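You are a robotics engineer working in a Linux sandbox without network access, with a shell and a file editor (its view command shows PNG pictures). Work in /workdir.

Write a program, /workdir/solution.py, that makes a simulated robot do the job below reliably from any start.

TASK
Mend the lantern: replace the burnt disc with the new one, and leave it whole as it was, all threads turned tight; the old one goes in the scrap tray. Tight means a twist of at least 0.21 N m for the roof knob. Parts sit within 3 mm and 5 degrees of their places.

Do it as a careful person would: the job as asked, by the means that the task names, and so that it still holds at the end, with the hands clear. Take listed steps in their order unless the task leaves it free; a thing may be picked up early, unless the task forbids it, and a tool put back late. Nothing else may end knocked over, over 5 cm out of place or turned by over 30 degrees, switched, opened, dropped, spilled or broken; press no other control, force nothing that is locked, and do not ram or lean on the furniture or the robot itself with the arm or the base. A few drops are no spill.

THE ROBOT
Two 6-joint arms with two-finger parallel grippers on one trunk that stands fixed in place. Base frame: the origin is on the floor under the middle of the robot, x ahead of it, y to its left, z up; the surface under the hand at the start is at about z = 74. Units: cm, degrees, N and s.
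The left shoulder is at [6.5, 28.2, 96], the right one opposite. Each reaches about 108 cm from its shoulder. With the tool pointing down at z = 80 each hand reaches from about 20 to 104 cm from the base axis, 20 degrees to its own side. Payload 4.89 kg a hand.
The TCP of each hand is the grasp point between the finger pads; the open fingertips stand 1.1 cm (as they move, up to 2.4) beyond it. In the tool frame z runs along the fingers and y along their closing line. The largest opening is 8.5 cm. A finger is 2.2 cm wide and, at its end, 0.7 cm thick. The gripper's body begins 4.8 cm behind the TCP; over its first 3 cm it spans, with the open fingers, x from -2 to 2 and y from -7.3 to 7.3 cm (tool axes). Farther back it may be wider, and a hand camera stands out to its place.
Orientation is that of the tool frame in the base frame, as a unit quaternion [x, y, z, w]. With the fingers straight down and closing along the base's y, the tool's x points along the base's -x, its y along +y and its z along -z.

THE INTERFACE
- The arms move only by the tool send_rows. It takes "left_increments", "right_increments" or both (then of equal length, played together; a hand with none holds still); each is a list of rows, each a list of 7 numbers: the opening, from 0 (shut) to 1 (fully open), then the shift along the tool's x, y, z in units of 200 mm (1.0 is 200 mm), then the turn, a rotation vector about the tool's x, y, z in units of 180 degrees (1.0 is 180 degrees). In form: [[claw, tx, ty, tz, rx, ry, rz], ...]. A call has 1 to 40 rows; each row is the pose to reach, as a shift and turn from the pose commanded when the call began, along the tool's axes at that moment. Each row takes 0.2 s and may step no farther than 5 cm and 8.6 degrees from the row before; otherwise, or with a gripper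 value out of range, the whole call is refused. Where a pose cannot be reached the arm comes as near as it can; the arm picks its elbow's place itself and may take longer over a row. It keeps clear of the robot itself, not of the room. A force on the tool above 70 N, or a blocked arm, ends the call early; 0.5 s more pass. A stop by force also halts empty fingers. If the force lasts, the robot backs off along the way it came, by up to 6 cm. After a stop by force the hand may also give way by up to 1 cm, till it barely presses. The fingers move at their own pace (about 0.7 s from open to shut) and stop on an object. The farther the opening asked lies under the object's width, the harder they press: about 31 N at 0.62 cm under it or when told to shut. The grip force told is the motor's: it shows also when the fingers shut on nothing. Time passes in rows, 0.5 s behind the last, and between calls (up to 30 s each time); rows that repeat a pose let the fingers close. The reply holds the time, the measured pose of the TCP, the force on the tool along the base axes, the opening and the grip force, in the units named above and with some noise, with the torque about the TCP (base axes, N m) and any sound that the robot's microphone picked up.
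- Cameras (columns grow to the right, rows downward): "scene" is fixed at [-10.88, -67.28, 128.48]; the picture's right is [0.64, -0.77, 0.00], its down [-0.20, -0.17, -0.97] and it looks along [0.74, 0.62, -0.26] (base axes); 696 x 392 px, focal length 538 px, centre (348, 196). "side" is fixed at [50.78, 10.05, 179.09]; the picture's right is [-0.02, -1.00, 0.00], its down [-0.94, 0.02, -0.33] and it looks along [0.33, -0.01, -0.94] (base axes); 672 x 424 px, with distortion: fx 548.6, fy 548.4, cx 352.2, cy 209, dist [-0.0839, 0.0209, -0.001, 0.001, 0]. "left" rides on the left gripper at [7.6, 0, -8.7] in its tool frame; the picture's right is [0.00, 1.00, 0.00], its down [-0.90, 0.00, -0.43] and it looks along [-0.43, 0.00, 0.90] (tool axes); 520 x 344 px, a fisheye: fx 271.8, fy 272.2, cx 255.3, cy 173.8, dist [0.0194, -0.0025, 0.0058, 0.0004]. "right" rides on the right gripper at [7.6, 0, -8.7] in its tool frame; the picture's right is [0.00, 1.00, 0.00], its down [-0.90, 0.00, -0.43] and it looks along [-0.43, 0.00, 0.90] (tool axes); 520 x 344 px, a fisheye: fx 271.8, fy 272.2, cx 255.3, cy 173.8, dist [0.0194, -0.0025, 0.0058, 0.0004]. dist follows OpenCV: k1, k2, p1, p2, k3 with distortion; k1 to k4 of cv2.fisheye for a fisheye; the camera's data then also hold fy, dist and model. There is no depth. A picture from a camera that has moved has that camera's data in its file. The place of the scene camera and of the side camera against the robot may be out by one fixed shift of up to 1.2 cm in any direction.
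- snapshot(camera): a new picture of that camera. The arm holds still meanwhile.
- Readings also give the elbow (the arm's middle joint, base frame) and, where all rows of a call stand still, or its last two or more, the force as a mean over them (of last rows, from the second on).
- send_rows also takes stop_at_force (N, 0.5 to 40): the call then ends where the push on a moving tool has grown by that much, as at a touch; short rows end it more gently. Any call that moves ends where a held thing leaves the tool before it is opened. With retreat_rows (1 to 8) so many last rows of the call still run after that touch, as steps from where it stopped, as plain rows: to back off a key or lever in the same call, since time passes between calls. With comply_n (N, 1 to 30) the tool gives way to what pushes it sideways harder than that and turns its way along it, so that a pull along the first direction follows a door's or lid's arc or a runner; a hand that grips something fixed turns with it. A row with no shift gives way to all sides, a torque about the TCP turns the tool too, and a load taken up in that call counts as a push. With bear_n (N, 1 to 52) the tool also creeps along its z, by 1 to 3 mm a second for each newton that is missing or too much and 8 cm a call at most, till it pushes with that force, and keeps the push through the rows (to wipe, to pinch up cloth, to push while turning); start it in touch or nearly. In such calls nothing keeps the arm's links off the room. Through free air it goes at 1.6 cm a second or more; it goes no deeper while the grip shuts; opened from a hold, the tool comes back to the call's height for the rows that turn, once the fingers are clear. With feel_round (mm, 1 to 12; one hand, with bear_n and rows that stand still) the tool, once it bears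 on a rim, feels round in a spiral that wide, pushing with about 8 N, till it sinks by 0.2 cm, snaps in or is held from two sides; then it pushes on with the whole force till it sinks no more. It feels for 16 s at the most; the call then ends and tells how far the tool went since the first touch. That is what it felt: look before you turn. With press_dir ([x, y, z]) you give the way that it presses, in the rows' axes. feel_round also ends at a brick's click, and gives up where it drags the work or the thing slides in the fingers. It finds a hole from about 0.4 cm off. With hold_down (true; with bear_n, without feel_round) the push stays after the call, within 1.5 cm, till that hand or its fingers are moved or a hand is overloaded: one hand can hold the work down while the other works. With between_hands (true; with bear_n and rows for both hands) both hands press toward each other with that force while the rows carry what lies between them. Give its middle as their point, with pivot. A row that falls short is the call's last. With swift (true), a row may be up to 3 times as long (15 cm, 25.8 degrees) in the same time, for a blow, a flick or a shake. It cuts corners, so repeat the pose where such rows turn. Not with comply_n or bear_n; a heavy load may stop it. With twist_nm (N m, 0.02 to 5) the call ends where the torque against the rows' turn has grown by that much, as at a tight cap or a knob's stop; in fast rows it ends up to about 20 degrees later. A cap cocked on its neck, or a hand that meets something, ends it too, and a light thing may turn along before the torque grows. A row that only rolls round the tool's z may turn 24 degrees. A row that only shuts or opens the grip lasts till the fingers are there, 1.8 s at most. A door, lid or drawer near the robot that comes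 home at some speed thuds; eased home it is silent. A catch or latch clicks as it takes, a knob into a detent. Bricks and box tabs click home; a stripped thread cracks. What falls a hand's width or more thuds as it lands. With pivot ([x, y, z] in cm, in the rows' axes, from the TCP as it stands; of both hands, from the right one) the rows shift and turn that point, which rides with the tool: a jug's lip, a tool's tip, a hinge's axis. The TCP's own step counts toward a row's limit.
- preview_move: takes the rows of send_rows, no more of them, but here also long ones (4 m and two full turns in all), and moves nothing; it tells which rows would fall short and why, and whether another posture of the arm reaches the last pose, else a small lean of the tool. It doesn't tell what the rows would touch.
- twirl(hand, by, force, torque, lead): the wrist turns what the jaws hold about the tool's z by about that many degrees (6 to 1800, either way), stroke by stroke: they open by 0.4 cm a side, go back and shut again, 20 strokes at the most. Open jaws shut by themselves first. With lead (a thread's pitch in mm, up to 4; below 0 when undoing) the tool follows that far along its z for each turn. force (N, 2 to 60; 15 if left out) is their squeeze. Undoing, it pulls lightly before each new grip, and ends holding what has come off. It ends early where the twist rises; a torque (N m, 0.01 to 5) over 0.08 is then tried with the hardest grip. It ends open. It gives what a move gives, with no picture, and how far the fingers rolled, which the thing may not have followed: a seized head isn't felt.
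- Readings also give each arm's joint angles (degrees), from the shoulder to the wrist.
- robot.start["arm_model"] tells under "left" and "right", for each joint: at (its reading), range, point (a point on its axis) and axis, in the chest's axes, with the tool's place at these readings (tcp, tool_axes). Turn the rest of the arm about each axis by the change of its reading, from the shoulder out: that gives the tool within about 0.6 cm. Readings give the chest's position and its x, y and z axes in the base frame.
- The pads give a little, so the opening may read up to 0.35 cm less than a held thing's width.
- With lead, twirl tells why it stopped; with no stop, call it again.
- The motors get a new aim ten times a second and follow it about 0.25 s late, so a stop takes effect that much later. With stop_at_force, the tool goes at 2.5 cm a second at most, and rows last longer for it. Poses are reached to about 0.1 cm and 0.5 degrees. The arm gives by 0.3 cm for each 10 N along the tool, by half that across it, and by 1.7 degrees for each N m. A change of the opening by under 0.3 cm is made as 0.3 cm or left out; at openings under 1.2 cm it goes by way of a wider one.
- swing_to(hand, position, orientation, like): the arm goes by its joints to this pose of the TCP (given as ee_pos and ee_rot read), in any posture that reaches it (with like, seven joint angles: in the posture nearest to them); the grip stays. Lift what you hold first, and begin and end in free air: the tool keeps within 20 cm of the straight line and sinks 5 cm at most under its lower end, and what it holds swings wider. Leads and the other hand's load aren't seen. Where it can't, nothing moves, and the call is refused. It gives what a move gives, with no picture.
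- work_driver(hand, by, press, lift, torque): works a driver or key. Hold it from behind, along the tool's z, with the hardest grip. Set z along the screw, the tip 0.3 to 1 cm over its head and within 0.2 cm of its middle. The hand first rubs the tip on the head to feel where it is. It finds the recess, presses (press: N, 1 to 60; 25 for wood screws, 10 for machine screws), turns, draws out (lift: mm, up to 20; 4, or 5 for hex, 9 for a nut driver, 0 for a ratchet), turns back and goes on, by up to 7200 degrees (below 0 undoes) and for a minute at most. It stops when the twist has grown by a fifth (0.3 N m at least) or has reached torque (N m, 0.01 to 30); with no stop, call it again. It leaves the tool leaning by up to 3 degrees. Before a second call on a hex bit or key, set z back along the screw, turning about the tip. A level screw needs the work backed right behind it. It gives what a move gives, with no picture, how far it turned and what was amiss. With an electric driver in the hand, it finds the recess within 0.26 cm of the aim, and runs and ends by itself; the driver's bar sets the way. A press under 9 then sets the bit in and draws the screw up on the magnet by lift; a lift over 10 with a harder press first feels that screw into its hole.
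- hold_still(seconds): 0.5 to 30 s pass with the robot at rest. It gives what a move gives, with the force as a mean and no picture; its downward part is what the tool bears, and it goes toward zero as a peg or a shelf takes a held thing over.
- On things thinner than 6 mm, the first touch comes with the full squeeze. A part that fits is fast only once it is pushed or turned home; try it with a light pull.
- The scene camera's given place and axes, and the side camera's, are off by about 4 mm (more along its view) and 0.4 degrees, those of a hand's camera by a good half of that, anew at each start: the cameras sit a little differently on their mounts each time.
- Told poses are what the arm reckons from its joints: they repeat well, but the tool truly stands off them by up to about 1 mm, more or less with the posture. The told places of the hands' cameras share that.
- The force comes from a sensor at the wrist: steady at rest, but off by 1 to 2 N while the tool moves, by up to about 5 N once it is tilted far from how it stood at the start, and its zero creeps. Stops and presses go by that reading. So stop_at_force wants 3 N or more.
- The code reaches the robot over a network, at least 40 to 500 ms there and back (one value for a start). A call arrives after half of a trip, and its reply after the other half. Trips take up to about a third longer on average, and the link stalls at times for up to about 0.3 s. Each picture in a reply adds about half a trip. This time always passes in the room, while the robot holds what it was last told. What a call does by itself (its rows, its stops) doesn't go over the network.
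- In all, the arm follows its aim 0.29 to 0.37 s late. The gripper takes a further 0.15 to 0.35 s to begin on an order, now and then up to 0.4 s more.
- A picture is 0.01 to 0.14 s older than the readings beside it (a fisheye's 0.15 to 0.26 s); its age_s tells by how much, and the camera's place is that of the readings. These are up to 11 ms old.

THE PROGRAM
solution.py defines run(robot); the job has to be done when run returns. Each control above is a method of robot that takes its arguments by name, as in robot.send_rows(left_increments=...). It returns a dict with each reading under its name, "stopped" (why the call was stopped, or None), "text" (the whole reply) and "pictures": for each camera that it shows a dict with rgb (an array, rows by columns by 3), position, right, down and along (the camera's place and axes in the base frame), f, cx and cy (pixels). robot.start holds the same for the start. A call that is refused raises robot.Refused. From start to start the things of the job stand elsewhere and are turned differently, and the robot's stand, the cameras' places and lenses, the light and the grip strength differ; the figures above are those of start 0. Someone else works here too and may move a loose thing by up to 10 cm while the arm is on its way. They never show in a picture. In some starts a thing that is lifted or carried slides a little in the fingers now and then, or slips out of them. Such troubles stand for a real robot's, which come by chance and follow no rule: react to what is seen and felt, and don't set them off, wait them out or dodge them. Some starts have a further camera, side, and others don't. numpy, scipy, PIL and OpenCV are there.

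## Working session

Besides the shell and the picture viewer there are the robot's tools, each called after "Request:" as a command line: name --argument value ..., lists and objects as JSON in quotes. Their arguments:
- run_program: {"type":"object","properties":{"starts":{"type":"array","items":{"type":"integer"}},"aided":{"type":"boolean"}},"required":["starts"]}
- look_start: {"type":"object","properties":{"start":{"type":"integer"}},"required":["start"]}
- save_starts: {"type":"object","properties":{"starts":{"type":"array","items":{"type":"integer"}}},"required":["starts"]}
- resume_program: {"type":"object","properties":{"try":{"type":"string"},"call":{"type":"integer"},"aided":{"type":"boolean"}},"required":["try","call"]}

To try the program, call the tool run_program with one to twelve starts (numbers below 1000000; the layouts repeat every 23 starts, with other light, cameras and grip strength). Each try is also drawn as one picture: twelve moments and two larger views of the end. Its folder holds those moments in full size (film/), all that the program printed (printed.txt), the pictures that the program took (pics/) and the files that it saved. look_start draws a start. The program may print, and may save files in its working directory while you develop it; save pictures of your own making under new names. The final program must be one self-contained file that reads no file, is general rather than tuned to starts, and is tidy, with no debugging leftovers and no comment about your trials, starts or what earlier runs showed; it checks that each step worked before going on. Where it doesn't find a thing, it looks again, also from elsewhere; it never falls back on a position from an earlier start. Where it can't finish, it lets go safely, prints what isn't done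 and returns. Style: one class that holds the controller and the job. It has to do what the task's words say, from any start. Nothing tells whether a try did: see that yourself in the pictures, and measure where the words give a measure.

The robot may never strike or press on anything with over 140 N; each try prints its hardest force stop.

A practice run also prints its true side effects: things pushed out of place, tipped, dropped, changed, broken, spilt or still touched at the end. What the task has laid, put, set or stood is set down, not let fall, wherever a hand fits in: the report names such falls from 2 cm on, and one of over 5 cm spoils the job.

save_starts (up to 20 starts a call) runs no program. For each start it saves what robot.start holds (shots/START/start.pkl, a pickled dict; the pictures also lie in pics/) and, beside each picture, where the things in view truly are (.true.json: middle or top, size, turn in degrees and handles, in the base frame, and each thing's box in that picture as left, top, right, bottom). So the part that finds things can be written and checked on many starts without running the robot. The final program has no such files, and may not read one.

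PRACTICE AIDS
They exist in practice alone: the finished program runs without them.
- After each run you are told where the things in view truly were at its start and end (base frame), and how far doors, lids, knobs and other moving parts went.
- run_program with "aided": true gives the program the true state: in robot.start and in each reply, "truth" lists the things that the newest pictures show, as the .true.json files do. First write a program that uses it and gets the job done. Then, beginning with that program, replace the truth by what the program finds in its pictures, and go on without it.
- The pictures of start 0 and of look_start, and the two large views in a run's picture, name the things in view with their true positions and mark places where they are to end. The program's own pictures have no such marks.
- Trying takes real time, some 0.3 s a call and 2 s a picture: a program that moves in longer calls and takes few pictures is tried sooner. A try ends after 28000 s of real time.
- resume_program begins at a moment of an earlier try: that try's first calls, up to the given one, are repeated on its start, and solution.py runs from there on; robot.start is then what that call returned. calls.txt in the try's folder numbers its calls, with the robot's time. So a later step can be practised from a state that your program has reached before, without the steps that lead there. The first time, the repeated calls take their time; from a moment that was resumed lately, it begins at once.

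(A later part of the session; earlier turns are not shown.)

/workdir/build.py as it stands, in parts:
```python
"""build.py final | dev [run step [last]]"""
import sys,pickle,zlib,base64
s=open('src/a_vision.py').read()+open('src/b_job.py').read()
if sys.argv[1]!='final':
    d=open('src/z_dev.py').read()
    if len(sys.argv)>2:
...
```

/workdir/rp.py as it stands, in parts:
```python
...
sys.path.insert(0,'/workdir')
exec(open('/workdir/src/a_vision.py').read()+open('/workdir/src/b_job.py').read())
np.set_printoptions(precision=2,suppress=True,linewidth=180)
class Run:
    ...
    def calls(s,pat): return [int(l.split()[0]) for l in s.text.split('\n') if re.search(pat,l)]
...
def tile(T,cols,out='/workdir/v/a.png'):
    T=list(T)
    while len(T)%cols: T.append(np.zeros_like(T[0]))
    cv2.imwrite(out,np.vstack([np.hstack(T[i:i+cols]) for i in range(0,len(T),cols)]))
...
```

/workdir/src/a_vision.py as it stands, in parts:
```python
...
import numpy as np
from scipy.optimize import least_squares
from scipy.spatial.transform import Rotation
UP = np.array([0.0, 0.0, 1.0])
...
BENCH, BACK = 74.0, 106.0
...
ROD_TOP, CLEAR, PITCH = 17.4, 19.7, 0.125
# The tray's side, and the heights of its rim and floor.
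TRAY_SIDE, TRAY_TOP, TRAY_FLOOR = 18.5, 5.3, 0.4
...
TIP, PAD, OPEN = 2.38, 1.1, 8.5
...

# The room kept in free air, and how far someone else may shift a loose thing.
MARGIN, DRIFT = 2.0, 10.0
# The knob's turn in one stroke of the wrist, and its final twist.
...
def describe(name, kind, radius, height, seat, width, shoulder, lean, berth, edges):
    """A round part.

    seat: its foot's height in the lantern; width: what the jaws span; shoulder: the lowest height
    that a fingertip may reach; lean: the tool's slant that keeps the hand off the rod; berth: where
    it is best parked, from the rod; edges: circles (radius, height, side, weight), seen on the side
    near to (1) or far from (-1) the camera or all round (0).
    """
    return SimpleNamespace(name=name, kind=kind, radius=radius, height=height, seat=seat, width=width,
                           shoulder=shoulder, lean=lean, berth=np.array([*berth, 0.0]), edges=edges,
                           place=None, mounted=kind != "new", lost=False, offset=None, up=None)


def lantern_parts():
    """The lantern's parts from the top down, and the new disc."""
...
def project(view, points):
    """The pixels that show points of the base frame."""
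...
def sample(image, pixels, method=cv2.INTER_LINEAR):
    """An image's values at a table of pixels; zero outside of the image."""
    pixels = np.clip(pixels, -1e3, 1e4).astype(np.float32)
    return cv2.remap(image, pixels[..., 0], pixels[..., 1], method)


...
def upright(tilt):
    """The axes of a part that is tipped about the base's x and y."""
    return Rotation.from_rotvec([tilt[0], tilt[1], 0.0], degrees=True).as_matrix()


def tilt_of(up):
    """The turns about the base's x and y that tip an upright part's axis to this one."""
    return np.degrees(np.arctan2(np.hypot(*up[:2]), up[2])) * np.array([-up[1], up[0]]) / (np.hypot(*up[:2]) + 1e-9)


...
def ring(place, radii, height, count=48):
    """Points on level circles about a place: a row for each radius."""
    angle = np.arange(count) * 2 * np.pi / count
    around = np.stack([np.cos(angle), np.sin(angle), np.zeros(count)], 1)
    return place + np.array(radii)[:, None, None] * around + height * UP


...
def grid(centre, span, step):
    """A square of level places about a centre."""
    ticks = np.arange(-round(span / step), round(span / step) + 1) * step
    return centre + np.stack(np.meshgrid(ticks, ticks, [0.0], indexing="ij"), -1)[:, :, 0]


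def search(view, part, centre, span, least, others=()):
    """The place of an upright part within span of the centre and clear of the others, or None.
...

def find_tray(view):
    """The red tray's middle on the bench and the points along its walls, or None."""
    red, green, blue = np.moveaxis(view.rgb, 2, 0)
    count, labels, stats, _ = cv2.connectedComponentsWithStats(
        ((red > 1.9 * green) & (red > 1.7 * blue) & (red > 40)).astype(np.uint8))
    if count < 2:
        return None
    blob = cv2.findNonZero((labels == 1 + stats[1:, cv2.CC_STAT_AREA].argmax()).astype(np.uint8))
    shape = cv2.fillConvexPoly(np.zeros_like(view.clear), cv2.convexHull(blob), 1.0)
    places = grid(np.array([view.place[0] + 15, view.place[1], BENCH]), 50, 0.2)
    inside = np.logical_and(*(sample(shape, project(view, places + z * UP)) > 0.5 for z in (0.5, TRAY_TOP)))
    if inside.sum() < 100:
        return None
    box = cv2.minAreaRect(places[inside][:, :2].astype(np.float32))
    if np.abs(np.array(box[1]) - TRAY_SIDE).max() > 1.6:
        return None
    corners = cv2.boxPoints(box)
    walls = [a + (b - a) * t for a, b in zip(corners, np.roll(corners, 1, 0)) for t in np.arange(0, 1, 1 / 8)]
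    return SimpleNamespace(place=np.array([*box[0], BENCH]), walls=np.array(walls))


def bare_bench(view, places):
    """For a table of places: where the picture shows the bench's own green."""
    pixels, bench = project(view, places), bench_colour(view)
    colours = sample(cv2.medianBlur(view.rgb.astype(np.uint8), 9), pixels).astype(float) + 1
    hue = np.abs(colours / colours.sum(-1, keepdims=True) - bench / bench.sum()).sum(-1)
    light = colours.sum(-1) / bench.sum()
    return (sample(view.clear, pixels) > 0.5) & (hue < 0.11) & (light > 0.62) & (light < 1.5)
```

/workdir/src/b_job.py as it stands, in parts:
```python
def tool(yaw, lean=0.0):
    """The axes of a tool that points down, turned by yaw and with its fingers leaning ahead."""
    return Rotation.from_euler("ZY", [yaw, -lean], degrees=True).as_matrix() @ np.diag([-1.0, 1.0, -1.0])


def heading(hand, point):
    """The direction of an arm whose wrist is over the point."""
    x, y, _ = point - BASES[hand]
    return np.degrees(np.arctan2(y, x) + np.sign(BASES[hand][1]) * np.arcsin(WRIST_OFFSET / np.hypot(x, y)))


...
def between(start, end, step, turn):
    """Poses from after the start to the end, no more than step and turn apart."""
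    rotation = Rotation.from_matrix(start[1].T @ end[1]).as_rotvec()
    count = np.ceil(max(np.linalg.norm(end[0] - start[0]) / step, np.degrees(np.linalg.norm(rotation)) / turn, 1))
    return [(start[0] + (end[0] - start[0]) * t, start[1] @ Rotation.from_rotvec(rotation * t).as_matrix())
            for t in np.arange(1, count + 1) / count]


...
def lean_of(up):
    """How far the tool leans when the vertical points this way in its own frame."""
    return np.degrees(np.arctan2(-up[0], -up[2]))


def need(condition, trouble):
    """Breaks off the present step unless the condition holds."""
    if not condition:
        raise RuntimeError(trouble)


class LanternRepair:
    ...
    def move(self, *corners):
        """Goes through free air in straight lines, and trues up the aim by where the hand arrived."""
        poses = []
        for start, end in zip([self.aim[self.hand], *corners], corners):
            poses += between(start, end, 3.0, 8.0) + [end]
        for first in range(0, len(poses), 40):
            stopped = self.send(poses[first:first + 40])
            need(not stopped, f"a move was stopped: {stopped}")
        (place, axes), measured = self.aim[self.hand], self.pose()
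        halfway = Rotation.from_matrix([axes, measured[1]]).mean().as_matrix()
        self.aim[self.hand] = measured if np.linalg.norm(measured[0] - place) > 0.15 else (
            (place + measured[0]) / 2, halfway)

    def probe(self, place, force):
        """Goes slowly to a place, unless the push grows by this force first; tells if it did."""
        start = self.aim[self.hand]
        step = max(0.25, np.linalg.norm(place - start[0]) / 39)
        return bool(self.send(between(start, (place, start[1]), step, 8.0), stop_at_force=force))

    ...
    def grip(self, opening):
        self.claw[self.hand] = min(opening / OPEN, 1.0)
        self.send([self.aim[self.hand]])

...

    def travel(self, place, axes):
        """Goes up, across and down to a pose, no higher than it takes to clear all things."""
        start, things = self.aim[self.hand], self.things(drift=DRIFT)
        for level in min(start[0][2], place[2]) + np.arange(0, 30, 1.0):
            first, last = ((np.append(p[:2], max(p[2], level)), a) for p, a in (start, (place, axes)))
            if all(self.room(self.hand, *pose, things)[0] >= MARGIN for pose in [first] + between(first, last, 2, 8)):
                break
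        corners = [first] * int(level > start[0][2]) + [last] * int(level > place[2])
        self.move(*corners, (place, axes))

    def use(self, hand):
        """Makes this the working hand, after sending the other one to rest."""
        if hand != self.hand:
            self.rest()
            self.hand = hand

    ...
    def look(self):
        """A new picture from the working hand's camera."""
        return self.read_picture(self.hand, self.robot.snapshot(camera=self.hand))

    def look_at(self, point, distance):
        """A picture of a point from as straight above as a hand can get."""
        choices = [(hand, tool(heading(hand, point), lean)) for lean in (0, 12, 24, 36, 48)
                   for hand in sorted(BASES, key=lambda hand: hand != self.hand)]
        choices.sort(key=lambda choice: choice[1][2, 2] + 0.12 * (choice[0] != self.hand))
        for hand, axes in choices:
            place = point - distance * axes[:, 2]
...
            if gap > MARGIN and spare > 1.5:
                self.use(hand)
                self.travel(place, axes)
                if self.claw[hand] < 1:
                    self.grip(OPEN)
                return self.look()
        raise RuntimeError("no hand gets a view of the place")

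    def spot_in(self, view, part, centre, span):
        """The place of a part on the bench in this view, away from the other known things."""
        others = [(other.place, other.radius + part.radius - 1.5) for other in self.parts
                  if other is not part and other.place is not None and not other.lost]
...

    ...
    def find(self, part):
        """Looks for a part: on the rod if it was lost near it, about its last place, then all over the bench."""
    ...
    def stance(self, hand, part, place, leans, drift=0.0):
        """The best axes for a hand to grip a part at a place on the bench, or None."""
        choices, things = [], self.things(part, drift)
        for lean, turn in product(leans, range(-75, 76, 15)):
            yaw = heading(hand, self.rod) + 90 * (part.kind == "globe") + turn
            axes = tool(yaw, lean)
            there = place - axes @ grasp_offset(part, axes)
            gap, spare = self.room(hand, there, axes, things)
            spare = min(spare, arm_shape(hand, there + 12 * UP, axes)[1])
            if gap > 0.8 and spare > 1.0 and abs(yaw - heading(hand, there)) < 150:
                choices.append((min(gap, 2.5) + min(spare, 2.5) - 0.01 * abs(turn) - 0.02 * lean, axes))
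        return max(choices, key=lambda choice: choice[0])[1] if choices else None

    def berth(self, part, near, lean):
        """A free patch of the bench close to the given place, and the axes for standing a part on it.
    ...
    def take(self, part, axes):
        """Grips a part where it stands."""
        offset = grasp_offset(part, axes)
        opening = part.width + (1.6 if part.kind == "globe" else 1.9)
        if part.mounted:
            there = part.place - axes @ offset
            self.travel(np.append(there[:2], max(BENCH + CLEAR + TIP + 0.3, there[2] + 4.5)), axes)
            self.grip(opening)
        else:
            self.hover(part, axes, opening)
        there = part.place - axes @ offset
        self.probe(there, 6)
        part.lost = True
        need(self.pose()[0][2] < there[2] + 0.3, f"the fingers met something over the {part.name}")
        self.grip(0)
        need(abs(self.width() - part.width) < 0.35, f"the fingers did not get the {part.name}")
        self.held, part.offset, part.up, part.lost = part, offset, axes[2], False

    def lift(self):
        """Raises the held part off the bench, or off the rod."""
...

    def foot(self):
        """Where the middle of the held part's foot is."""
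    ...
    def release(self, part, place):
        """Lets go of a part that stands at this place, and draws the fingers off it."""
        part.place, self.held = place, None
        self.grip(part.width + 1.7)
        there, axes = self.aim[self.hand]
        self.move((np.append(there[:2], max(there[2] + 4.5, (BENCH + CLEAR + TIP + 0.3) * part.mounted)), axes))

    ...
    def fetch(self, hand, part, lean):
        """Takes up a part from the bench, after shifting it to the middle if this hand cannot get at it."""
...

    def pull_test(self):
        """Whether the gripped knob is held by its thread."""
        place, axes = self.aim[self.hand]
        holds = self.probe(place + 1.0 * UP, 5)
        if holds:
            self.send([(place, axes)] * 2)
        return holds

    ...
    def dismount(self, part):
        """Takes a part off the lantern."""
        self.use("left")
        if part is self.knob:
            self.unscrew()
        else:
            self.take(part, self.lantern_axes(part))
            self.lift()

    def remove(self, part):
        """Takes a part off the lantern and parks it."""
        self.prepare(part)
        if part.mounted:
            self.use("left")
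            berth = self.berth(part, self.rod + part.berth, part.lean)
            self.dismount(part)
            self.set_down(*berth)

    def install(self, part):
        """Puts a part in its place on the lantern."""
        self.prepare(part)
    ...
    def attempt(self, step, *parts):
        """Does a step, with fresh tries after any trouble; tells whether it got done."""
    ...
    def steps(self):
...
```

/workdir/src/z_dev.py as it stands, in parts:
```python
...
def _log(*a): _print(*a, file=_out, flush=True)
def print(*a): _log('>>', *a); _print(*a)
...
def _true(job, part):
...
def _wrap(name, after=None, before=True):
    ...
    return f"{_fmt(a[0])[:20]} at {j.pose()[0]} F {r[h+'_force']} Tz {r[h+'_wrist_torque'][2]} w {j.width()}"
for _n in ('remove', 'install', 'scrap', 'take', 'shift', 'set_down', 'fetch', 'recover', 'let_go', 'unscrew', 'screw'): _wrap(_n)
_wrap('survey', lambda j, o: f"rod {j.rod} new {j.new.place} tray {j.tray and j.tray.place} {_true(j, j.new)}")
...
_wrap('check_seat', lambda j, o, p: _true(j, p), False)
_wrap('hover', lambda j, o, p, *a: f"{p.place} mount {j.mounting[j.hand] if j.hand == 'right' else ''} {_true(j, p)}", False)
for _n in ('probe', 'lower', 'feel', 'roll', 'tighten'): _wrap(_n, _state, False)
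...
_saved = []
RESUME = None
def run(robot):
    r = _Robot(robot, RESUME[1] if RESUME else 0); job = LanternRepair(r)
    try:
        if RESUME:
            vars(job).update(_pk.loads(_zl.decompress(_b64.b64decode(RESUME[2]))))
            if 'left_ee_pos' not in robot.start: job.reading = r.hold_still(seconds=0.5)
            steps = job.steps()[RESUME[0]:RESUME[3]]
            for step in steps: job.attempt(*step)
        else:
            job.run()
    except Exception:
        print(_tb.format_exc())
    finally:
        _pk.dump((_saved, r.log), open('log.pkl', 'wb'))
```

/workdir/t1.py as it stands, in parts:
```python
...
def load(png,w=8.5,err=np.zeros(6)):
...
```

View /workdir/v/a.png

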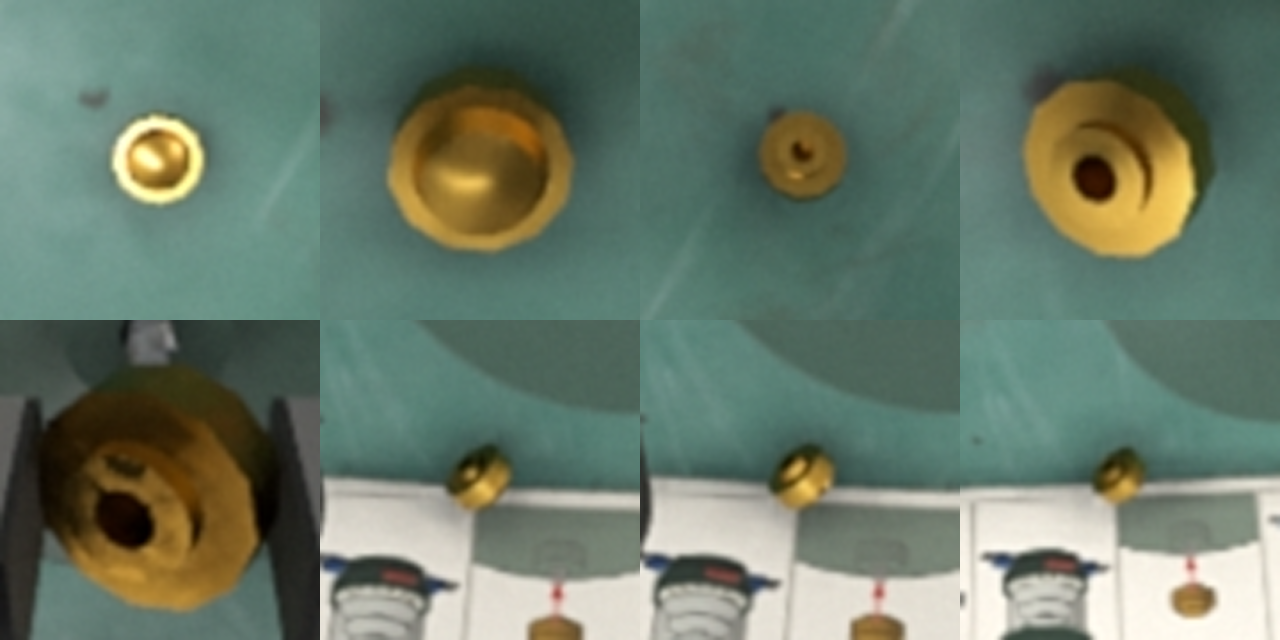

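```bash
cd /workdir && python3 - <<'E'
p='src/a_vision.py'; s=open(p).read()
def rep(a,b):
    global s
    assert s.count(a)==1,(s.count(a),a); s=s.replace(a,b)
rep('''def find_tray(view):''','''def brass(view):
    """Where the picture shows the knob's brass, lit or in shade."""
    red, green, blue = np.moveaxis(view.rgb, 2, 0)
    shown = (blue < 0.68 * green) & (red > 0.65 * green) & (red < 1.7 * green) & (view.clear > 0.5)
    return cv2.morphologyEx(shown.astype(np.uint8), cv2.MORPH_CLOSE, np.ones((5, 5), np.uint8))


def spot_knob(view, centre, span, others):
    """The place of the knob on the bench, however it lies, or None."""
    places = grid(centre + 1.2 * UP, span, 0.15)
    shown = (sample(brass(view).astype(np.float32), project(view, places)) > 0.5) & (places[..., 0] < BACK)
    spots = []
    for contour in cv2.findContours(shown.astype(np.uint8), cv2.RETR_EXTERNAL, cv2.CHAIN_APPROX_NONE)[0]:
        rim = places[contour[:, 0, 1], contour[:, 0, 0]]
        middle, sides, _ = cv2.minAreaRect(rim[:, :2].astype(np.float32))
        if 1.9 < min(sides) and 2.7 < max(sides) < 4.6 and all(
                np.linalg.norm(middle - place[:2]) > radius for place, radius in others):
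            spots.append(np.array([*middle, BENCH]))
    return min(spots, key=lambda spot: np.linalg.norm(spot - centre), default=None)


def fit_knob(views, near):
    """The middle and the axis of the knob, from its outline in the views, and the misfit in pixels."""
    around = ring(np.zeros(3), [1.0], 0, 24)[0, :, :2].T
    shape = np.vstack([ring(np.zeros(3), [radius], height, 24)[0] for radius, height in KNOB_PROFILE])
    extents = []
    for view in views:
        blobs = cv2.findContours(brass(view), cv2.RETR_EXTERNAL, cv2.CHAIN_APPROX_NONE)[0]
        pixel = project(view, near + UP)
        blobs = [blob[:, 0] for blob in blobs if np.linalg.norm(blob[:, 0].mean(0) - pixel) < 30]
        if not blobs:
            return near, UP, np.inf
        extents.append((max(blobs, key=len) @ around).max(0) + 0.5)

    def misfit(state):
        points = state[:3] + shape @ upright(state[3:]).T
        return np.concatenate([(project(view, points) @ around).max(0) for view in views]) - np.concatenate(extents)

    tilts = [(0, 0)] + [tilt * way for tilt in (90, 150) for way in around.T[::3]]
    best = min((least_squares(misfit, [*near + 1.2 * UP, *tilt], x_scale=[1, 1, 1, 30, 30], loss="soft_l1",
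                              xtol=1e-4) for tilt in tilts), key=lambda result: result.cost)
    return best.x[:3], upright(best.x[3:])[:, 2], np.abs(best.fun).mean()


def find_tray(view):''')
rep('''# The tray's side''','''# The knob's outline: radii at heights from the middle of its grip band.
KNOB_PROFILE = [(0.8, -0.9), (1.58, -0.5), (1.58, 0.5), (0.85, 1.0), (0.4, 1.25)]
# The tray's side''')
open(p,'w').write(s)
E
cat > t13.py <<'E'
from rp import *
import time
T=[]
def crop(v,c,pts,h=45):
    u=project(v,np.array(c)).round().astype(int); im=v.raw[:,:,::-1].copy(); m=brass(v)
    k=4; im=cv2.resize(cv2.copyMakeBorder(im,h,h,h,h,0)[u[1]:u[1]+2*h,u[0]:u[0]+2*h],None,fx=k,fy=k,interpolation=cv2.INTER_CUBIC)
    m=cv2.resize(cv2.copyMakeBorder(m,h,h,h,h,0)[u[1]:u[1]+2*h,u[0]:u[0]+2*h],None,fx=k,fy=k,interpolation=cv2.INTER_NEAREST)
    cv2.drawContours(im,cv2.findContours(m,cv2.RETR_EXTERNAL,cv2.CHAIN_APPROX_NONE)[0],-1,(255,0,0),1)
    cv2.polylines(im,[cv2.convexHull(((project(v,pts)-u+h+.5)*k).astype(np.int32))],True,(0,0,255),1); return cv2.resize(im,(300,300))
shape=np.vstack([ring(np.zeros(3),[a],b,24)[0] for a,b in KNOB_PROFILE])
r=Run('013_start14')
for ns in ([226,229],[238,241],[253,257]):
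    vs=[r.view(n) for n in ns]; t=vs[0].truth['roof knob']; near=spot_knob(vs[0],np.r_[t['centre'][:2],74],30,[]); t0=time.time()
    c,up,e=fit_knob(vs,near); print(ns,t['centre'],t['tilt'],near,c,np.degrees(np.arccos(up[2])).round(),'%.2f %.1fs'%(e,time.time()-t0))
    for v in vs: T.append(crop(v,c,c+shape@upright(tilt_of(up)).T))
for d in sorted(glob.glob('runs/013_start*')):
    r=Run(d[5:]); ns=[r.calls(r'find\(knob\) ->')[-1],r.calls(r'hover\(knob')[-1]]
    vs=[r.view(n) for n in ns]; t=vs[0].truth['roof knob']; near=spot_knob(vs[0],np.r_[t['centre'][:2],74],30,[])
    if near is None: print(d,'none'); continue
    c,up,e=fit_knob(vs,near); print(d[9:],t['centre'],near,c,np.degrees(np.arccos(up[2])).round(),'%.2f'%e)
    if len(T)<12: T.append(crop(vs[1],c,c+shape@upright(tilt_of(up)).T))
tile(T,4)
for n,name,kw,rep in r.log[16:24]:
    if name!='snapshot':
        a=Rotation.from_quat(rep['left_ee_rot']).as_matrix(); print(n,np.degrees(np.arctan2(-a[0,1],a[1,1])).round(),rep['left_joint angles'])
print(pickle.load(open('shots/0/start.pkl','rb'))['arm_model']['left'].keys() )
E
python3 t13.py
```

```text
Traceback (most recent call last):
  File "/workdir/t13.py", line 14, in <module>
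    c,up,e=fit_knob(vs,near); print(ns,t['centre'],t['tilt'],near,c,np.degrees(np.arccos(up[2])).round(),'%.2f %.1fs'%(e,time.time()-t0))
           ~~~~~~~~^^^^^^^^^
  File "<string>", line 359, in fit_knob
TypeError: unsupported operand type(s) for +: 'NoneType' and 'float'
```

View /workdir/v/a.png

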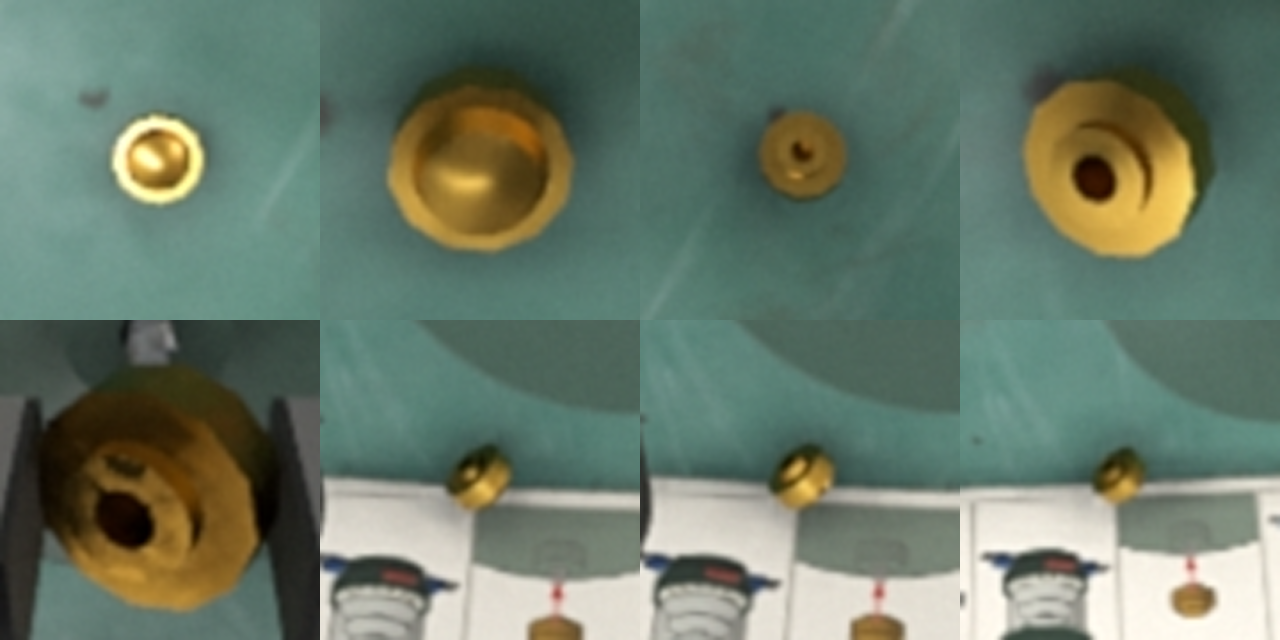

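```bash
cd /workdir && cat > t14.py <<'E'
from rp import *
for d,n in (('013_start14',226),('013_start14',229),('012_start13',None)):
    r=Run(d); n=n or r.calls(r'find\(knob\) ->')[-1]; v=r.view(n); u=project(v,np.array(v.truth['roof knob']['centre'])).round().astype(int)
    h=16 if n!=229 else 34
    col=v.rgb[u[1]-h:u[1]+h:1+(n==229),u[0]]
    print(d,n,' '.join('%d,%d,%d'%tuple(c) for c in col))
E
python3 t14.py
```

```text
013_start14 226 102,133,124 102,128,114 109,126,99 145,151,109 204,204,149 243,245,185 241,234,173 196,170,106 157,119,50 159,117,43 170,130,50 171,133,50 171,133,48 177,140,53 191,155,68 210,178,92 224,197,113 225,198,115 203,172,91 168,136,59 142,109,40 126,94,30 119,89,24 144,116,43 203,181,98 243,233,146 246,247,168 215,222,160 156,171,132 116,140,120 104,134,123 102,134,127
013_start14 229 48,74,66 42,66,59 37,60,53 37,56,46 39,50,30 43,48,21 50,50,19 68,57,21 76,58,18 90,63,14 133,91,25 142,94,21 139,94,24 127,91,30 117,89,34 115,89,34 114,89,34 118,91,34 133,104,40 177,143,62 211,176,83 184,150,65 150,119,47 134,104,40 127,99,39 121,94,36 118,91,35 128,100,37 172,141,65 156,139,79 91,105,84 74,104,96 76,108,100 78,112,104
012_start13 208 129,149,139 129,147,135 124,138,126 117,126,113 151,156,145 220,223,216 243,249,242 239,235,220 207,183,151 173,133,80 173,126,56 185,137,55 187,140,53 187,142,51 193,149,58 208,169,81 231,203,123 244,233,163 246,243,176 245,233,159 236,206,120 213,172,80 193,149,59 182,139,59 186,150,86 215,194,150 241,238,214 246,252,239 236,242,232 194,202,191 160,172,161 152,168,158
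```

```bash
cd /workdir && python3 - <<'E'
p='src/a_vision.py'; s=open(p).read()
i=s.index('def brass(view)'); j=s.index('def spot_knob')
s=s[:i]+'''def brass(view):
    """Where the picture shows the knob's brass, in shade, lit or glinting white."""
    red, green, blue = np.moveaxis(view.rgb, 2, 0)
    sure = (blue < 0.7 * green) & (red > 0.7 * green) & (red < 1.7 * green)
    glint = (cv2.dilate(sure.astype(np.uint8), np.ones((9, 9), np.uint8)) > 0) & (red > 0.95 * green) & (red > 170)
    shown = ((sure | glint) & (view.clear > 0.5)).astype(np.uint8)
    return cv2.morphologyEx(shown, cv2.MORPH_CLOSE, np.ones((3, 3), np.uint8))


'''+s[j:]
open(p,'w').write(s)
E
python3 t13.py
```

```text
[226, 229] [77.9, 66.0, 75.1] 0 [77.98 65.93 74.  ] [77.91 65.95 75.  ] 46.0 0.31 0.1s
[238, 241] [69.3, 72.3, 75.2] 153 [69.15 72.15 74.  ] [69.2  72.21 75.37] 29.0 0.42 0.1s
[253, 257] [105.0, 11.0, 75.5] 90 [104.62  10.85  74.  ] [105.6   10.71  74.49] 97.0 0.88 0.1s
start11 [77.9, 55.9, 75.1] [77.88 55.9  74.  ] [77.87 55.89 75.01] 177.0 0.31
start12 [77.9, 66.0, 75.1] [78.02 66.02 74.  ] [77.99 66.01 74.95] 171.0 0.25
start14 [69.3, 72.3, 75.2] [69.15 72.15 74.  ] [69.2  72.21 75.37] 29.0 0.42
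start16 [78.0, 66.0, 75.1] [78.   65.93 74.  ] [78.01 65.99 74.98] 144.0 0.48
start17 [78.0, 56.0, 75.1] [78. 56. 74.] [77.95 55.96 75.12] 33.0 0.34
start18 [78.1, 66.1, 75.1] [78.09 66.09 74.  ] [78.07 66.06 75.03] 179.0 0.30
start19 [77.9, 66.1, 75.1] [77.9  66.03 74.  ] [77.86 66.05 75.12] 35.0 0.28
start2 [77.9, 66.0, 75.1] [77.98 66.   74.  ] [78.01 66.03 74.89] 176.0 0.37
start3 [78.1, 66.1, 75.1] [78.18 65.95 74.  ] [78.18 65.97 74.96] 177.0 0.37
start5 [78.1, 61.0, 75.1] [78.1 61.  74. ] [78.06 61.03 74.92] 176.0 0.32
17 -165.0 [9.5, 53.6, 0.0, 35.7, 89.1, 90.0, -155.3]
18 -165.0 [9.5, 53.6, 0.0, 35.7, 89.1, 90.0, -155.2]
19 -165.0 [9.5, 54.1, 0.0, 41.4, 95.2, 90.0, -155.2]
20 -164.0 [9.5, 54.1, 0.0, 41.3, 95.2, 90.0, -155.1]
21 145.0 [9.5, 53.9, 0.0, 41.6, 95.5, 90.0, 154.8]
22 145.0 [9.5, 53.9, 0.0, 41.6, 95.5, 90.0, 154.8]
23 145.0 [9.5, 53.9, 0.0, 41.6, 95.5, 90.0, 154.8]
24 -164.0 [9.6, 54.1, 0.0, 41.1, 95.0, 90.2, -155.0]
dict_keys(['at', 'range', 'point', 'axis', 'slides', 'tcp', 'tool_axes'])
```

View /workdir/v/a.png

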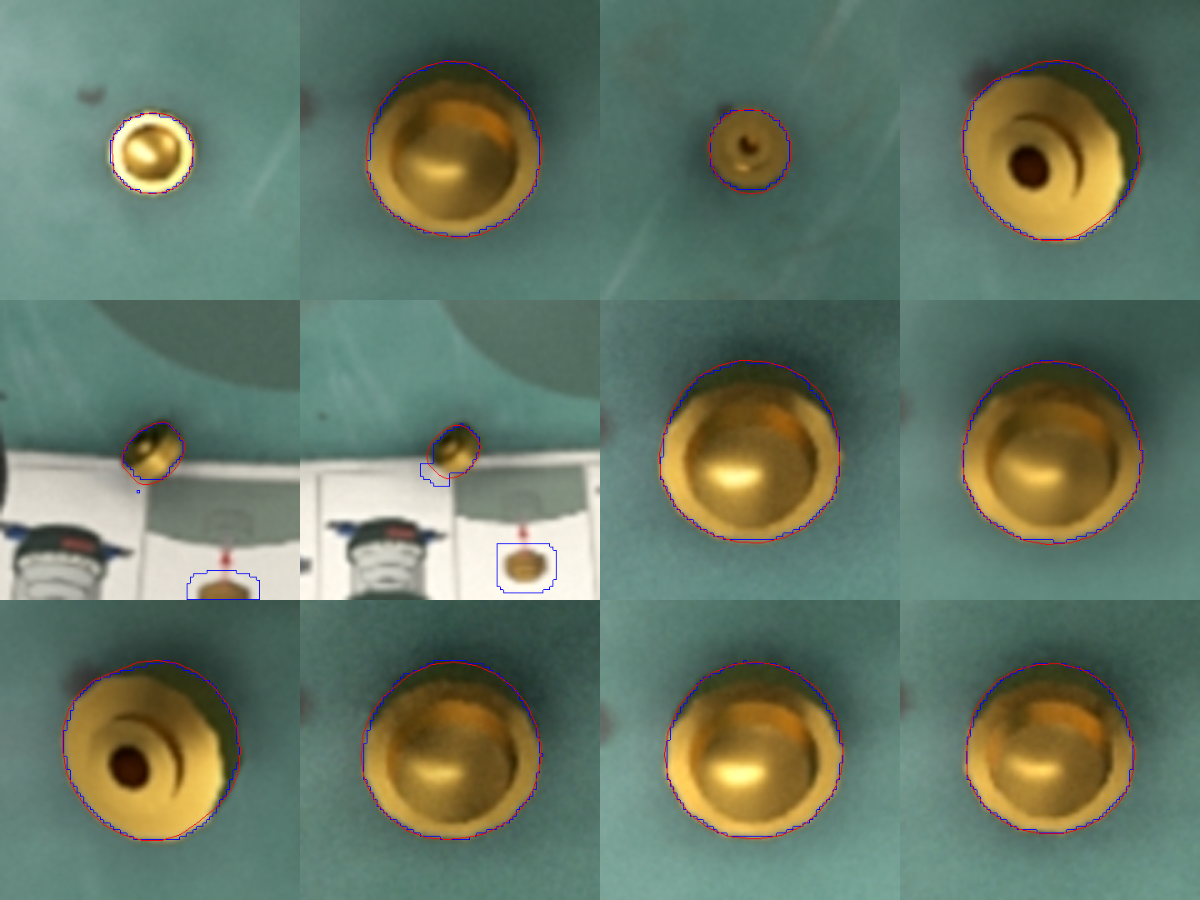

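```bash
cd /workdir && python3 - <<'E'
p='src/a_vision.py'; s=open(p).read()
def rep(a,b):
    global s
    assert s.count(a)==1,(s.count(a),a); s=s.replace(a,b)
def block(start,end,new):
    global s
    i=s.index(start); j=s.index(end,i) if end else len(s); s=s[:i]+new+s[j:]
block('def spot_knob(','def find_tray(','''def spot_knob(view, centre, span, others):
    """The place of the knob on the bench, however it lies, or None."""
    places = grid(centre + 1.2 * UP, span, 0.15)
    shown = (sample(brass(view).astype(np.float32), project(view, places)) > 0.5) & (places[..., 0] < BACK)
    spots = []
    for contour in cv2.findContours(shown.astype(np.uint8), cv2.RETR_EXTERNAL, cv2.CHAIN_APPROX_NONE)[0]:
        middle, sides, _ = cv2.minAreaRect(places[contour[:, 0, 1], contour[:, 0, 0], :2].astype(np.float32))
        spot = np.array([*middle, BENCH])
        if (1.9 < min(sides) and 2.7 < max(sides) < 4.6 and bare_bench(view, ring(spot, [3.5], 0)).mean() > 0.2
                and all(np.linalg.norm((spot - place)[:2]) > radius for place, radius in others)):
            spots.append(spot)
    return min(spots, key=lambda spot: np.linalg.norm(spot - centre), default=None)


def fit_knob(views, near):
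    """How the knob lies on the bench, by its outline in the views, or None.

    Gives the middle of its grip band, its tilt, and the direction in which its dome leans.
    """
    around = ring(np.zeros(3), [1.0], 0, 24)[0, :, :2].T
    shape = np.vstack([ring(np.zeros(3), [radius], height, 24)[0] for radius, height in KNOB_PROFILE])
    extents = []
    for view in views:
        blobs = [blob[:, 0] for blob in cv2.findContours(brass(view), cv2.RETR_EXTERNAL, cv2.CHAIN_APPROX_NONE)[0]
                 if np.linalg.norm(blob[:, 0].mean(0) - project(view, near + UP)) < 30]
        if not blobs:
            return None
        extents.append((max(blobs, key=len) @ around).max(0) + 0.5)

    def misfit(state, tilt, height):
        turned = Rotation.from_euler("ZY", [state[2], tilt], degrees=True).apply(shape)
        points = turned + [state[0], state[1], BENCH + height]
        return np.concatenate([(project(view, points) @ around).max(0) for view in views]) - np.concatenate(extents)

    fits = [(least_squares(misfit, [near[0], near[1], way], args=rest, x_scale=[1, 1, 30], loss="soft_l1"), *rest)
            for rest in KNOB_RESTS for way in range(0, 360, 60)]
    best, tilt, height = min(fits, key=lambda result: result[0].cost)
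    return (np.array([*best.x[:2], BENCH + height]), tilt, best.x[2]) if np.abs(best.fun).mean() < 3 else None


''')
rep('''# The tray's side''','''# The ways in which it can lie (upright, on its side, on its dome): its tilt and that band's height.
KNOB_RESTS = [(0, 0.9), (90, 1.55), (153, 1.38)]
# The tray's side''')
rep("lost=False, offset=None, up=None)","lost=False, offset=None, up=None, facing=np.zeros(3))")
rep('''# The room kept in free air, and how far someone else may shift a loose thing.
MARGIN, DRIFT = 2.0, 10.0''','''# The room kept in free air, the slope of a way over things, and how far someone may shift a loose thing.
MARGIN, SLOPE, DRIFT = 2.0, 2.5, 10.0''')
rep("from scipy.optimize","from scipy.ndimage import maximum_filter1d\nfrom scipy.optimize")
open(p,'w').write(s)

p='src/b_job.py'; s=open(p).read()
rep('''def need(condition''','''def posture(place, axes, near):
    """A pose as x, y, z, yaw and lean, with the yaw within half a turn of the given one."""
    yaw = np.degrees(np.arctan2(-axes[0, 1], axes[1, 1]))
    return np.array([*place, near + (yaw - near + 180) % 360 - 180, lean_of(axes[2])])


def need(condition''')
rep('''            poses += between(start, end, 3.0, 8.0) + [end]
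''','''            poses += between(start, end, 3.2, 8.2)
        poses.append(poses[-1])
''')
block('    def travel(self','    def use(self','''    def fits(self, hand, place, axes, things, gap):
        """Whether a hand reaches a pose and keeps this gap to the things there."""
        room, spare = self.room(hand, place, axes, things)
        return room > gap and spare > 1.5

    def travel(self, place, axes):
        """Goes to a pose over all things in the way; a load is kept low wherever the bench is clear."""
        joints, things = self.reading[self.hand + "_joint angles"], self.things(drift=DRIFT)
        start = posture(*self.aim[self.hand], joints[-1] - joints[0])
        end = posture(place, axes, heading(self.hand, place))
        way = np.linspace(start, end, int(np.linalg.norm((end - start) / [3, 3, np.inf, 8, 8])) + 2)
        if self.held:
            way[1:-1, 2] = way[:, 2].min()
        for step in way:
            while step[2] < BENCH + 45 and self.room(self.hand, step[:3], tool(*step[3:]), things)[0] < MARGIN:
                step[2] += 0.5
        gaps = np.linalg.norm(way[:, None, :2] - way[:, :2], axis=2)
        way[:, 2] = (maximum_filter1d(way[:, 2], 3) - SLOPE * gaps).max(1)
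        self.move(*[(step[:3], tool(*step[3:])) for step in way], (place, axes))

''')
rep('''            gap, spare = self.room(hand, place, axes, self.things())
            if gap > MARGIN and spare > 1.5:
''','''            if self.fits(hand, place, axes, self.things(), MARGIN):
''')
rep('''        return search(view, part, np.append(centre[:2], BENCH), span, 0.6 if part is self.globe else 0.66, others)''','''        if part is self.knob:
            return spot_knob(view, centre, span, others)
        return search(view, part, centre, span, 0.6 if part is self.globe else 0.66, others)''')
rep('''        """The best axes for a hand to grip a part at a place on the bench, or None."""''','''        """The best axes for a hand to grip a part at a place on the bench, or None.

        The way in which the part was set down is preferred, so that it goes back as it came off.
        """''')
rep('''                choices.append((min(gap, 2.5) + min(spare, 2.5) - 0.01 * abs(turn) - 0.02 * lean, axes))''','''                merit = min(gap, 2.5) + min(spare, 2.5) + 2 * (axes[:, 1] @ part.facing > 0.995)
                choices.append((merit - 0.01 * abs(turn) - 0.02 * lean, axes))''')
rep('''        there = part.place - axes @ offset
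        self.probe(there, 6)
''','''        self.seize(part, part.place, offset, axes)

    def seize(self, part, point, offset, axes):
        """Comes down on a part till a point of it lies at this offset in the tool frame, and grips it."""
        there = point - axes @ offset
        self.probe(there, 6)
''')
rep('''        part.place, self.held = place, None
''','''        part.place, part.facing, self.held = place, self.aim[self.hand][1][:, 1], None
''')
rep('''    def pull_test(self):''','''    def see_knob(self):
        """How the knob lies on the bench, by close views from several sides."""
        self.use("left")
        point, views = self.knob.place + UP, []
        for turns in ((-110, -70, -35), (110, 70, 35), (0,)):
            ways = [tool(heading("left", point) + turn, lean) for turn, lean in product(turns, (15, 0, 30, 45))]
            ways = [axes for axes in ways if self.fits("left", point - 7.5 * axes[:, 2], axes, self.things(), MARGIN)]
            if ways:
                self.travel(point - 7.5 * ways[0][:, 2], ways[0])
                views.append(self.look())
        seen = fit_knob(views, self.knob.place) if views else None
        need(seen, "the knob could not be made out")
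        return seen

    def turn_over(self, middle, tilt, way):
        """Brings the toppled knob from its dome to its side, or from its side to its foot.

        The hand takes it leaning one way and lays it down leaning the other.
        """
        knob, offset, things = self.knob, np.array([0, 0, TIP - 0.55]), self.things(self.knob)
        grips = [tool(way + 180, lean) for lean in (30, 15, 0)]
        grips = [axes for axes in grips if self.fits("left", middle - axes @ offset, axes, things, 0.3)]
        need(grips, "the hand does not get at the toppled knob")
        spot = self.berth(knob, self.rod + [-18, 22, 0], 0)[0]
        laid = tool(heading("left", spot) + 90, max(lean_of(grips[0][2]) - tilt + 90 * (tilt > 90), -60))
        self.travel(middle - grips[0] @ offset + 4.5 * UP, grips[0])
        self.grip(knob.width + 1.9)
        self.seize(knob, middle, offset, grips[0])
        self.lift()
        self.travel(spot + 5.5 * UP - laid @ offset, laid)
        self.probe(spot - laid @ offset, 4)
        self.release(knob, spot)

    def stand_knob(self):
        """Makes sure that the knob stands upright on the bench."""
        for _ in range(4):
            middle, tilt, way = self.see_knob()
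            self.knob.place = np.append(middle[:2], BENCH)
            if tilt == 0:
                return
            self.turn_over(middle, tilt, way)
            self.find(self.knob)
        raise RuntimeError("the knob does not stand up")

    def pull_test(self):''')
rep('''            self.dismount(part)
        else:
            self.fetch("left", part, part.lean)''','''            self.dismount(part)
        else:
            if part is self.knob:
                self.stand_knob()
            self.fetch("left", part, part.lean)''')
open(p,'w').write(s)

p='src/z_dev.py'; s=open(p).read()
rep("'unscrew', 'screw')","'unscrew', 'screw', 'turn_over')")
rep("_wrap('hover'","_wrap('see_knob', lambda j, o: f\"{o} {_true(j, j.knob)}\", False)\n_wrap('hover'")
rep("RESUME = None","RESUME = None\nEXTRA = None")
rep("            steps = job.steps()","            for p, q in zip(job.parts, lantern_parts()): vars(p).update({k: v for k, v in vars(q).items() if k not in vars(p)})\n            if EXTRA: EXTRA(job)\n            steps = job.steps()")
open(p,'w').write(s)
p='build.py'; s=open(p).read()
rep("    s+=d\n","    s+=d\n    if len(sys.argv)>5: s+=open(sys.argv[5]).read()\n")
open(p,'w').write(s)
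E
cat > x_knob.py <<'E'

def EXTRA(job):
    """practice only: topple the knob by letting it go tilted, then right it"""
    k = job.knob
    for turn, lean0, lean1, h in ((60, 30, -60, 2.2), (-100, 37, -65, 6.0), (150, 37, -65, 3.0), (-20, 37, -50, 9.0), (100, 0, 0, 16.0)):
        job.find(k); job.use('left'); job.take(k, tool(heading('left', k.place) + turn * 0, lean0)); job.lift()
        spot = job.rod + [-16, 34, 0]; axes = tool(heading('left', spot) + (turn if abs(turn) > 50 else 70), lean1)
        job.travel(spot + (h + 1) * UP - axes @ k.offset, axes); job.release(k, spot)
        _log('TOPPLED'); 
        def fix(): job.find(k); job.stand_knob()
        print('righted', job.attempt(fix))
E
python3 build.py dev 013_start16 15 16 x_knob.py && python3 -c "import solution"; rm -f dev.txt
```

```text
resume at call 211
```

```bash
cd /workdir && ls && wc -l src/*.py solution.py x_knob.py && cat build.py && cat x_knob.py
```

```text
base.py
build.py
c1.py
cam.py
crop.py
dims.py
dims2.py
e1.py
err0.npy
g1.py
o1.py
pics
rp.py
runs
sheet.py
shots
slips.py
solution.py
src
src_v1
start0
summ.py
t1.py
t10.py
t11.py
t12.py
t13.py
t14.py
t2.py
t3.py
t4.py
t5.py
t6.py
t7.py
t8.py
t9.py
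v
vis.py
x_knob.py
   410 src/a_vision.py
   688 src/b_job.py
    90 src/z_dev.py
  1199 solution.py
    11 x_knob.py
  2398 total
"""build.py final | dev [run step [last]]"""
import sys,pickle,zlib,base64
s=open('src/a_vision.py').read()+open('src/b_job.py').read()
if sys.argv[1]!='final':
    d=open('src/z_dev.py').read()
    if len(sys.argv)>2:
        saved,_=pickle.load(open(f'runs/{sys.argv[2]}/log.pkl','rb')); k=int(sys.argv[3]); n,st=saved[k]
        last=int(sys.argv[4]) if len(sys.argv)>4 else None
        d=d.replace('RESUME = None',f'RESUME = ({k},{n},{base64.b64encode(zlib.compress(st))!r},{last})'); print('resume at call',n)
    s+=d
    if len(sys.argv)>5: s+=open(sys.argv[5]).read()
open('solution.py','w').write(s)

def EXTRA(job):
    """practice only: topple the knob by letting it go tilted, then right it"""
    k = job.knob
    for turn, lean0, lean1, h in ((60, 30, -60, 2.2), (-100, 37, -65, 6.0), (150, 37, -65, 3.0), (-20, 37, -50, 9.0), (100, 0, 0, 16.0)):
        job.find(k); job.use('left'); job.take(k, tool(heading('left', k.place) + turn * 0, lean0)); job.lift()
        spot = job.rod + [-16, 34, 0]; axes = tool(heading('left', spot) + (turn if abs(turn) > 50 else 70), lean1)
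        job.travel(spot + (h + 1) * UP - axes @ k.offset, axes); job.release(k, spot)
        _log('TOPPLED'); 
        def fix(): job.find(k); job.stand_knob()
        print('righted', job.attempt(fix))
```

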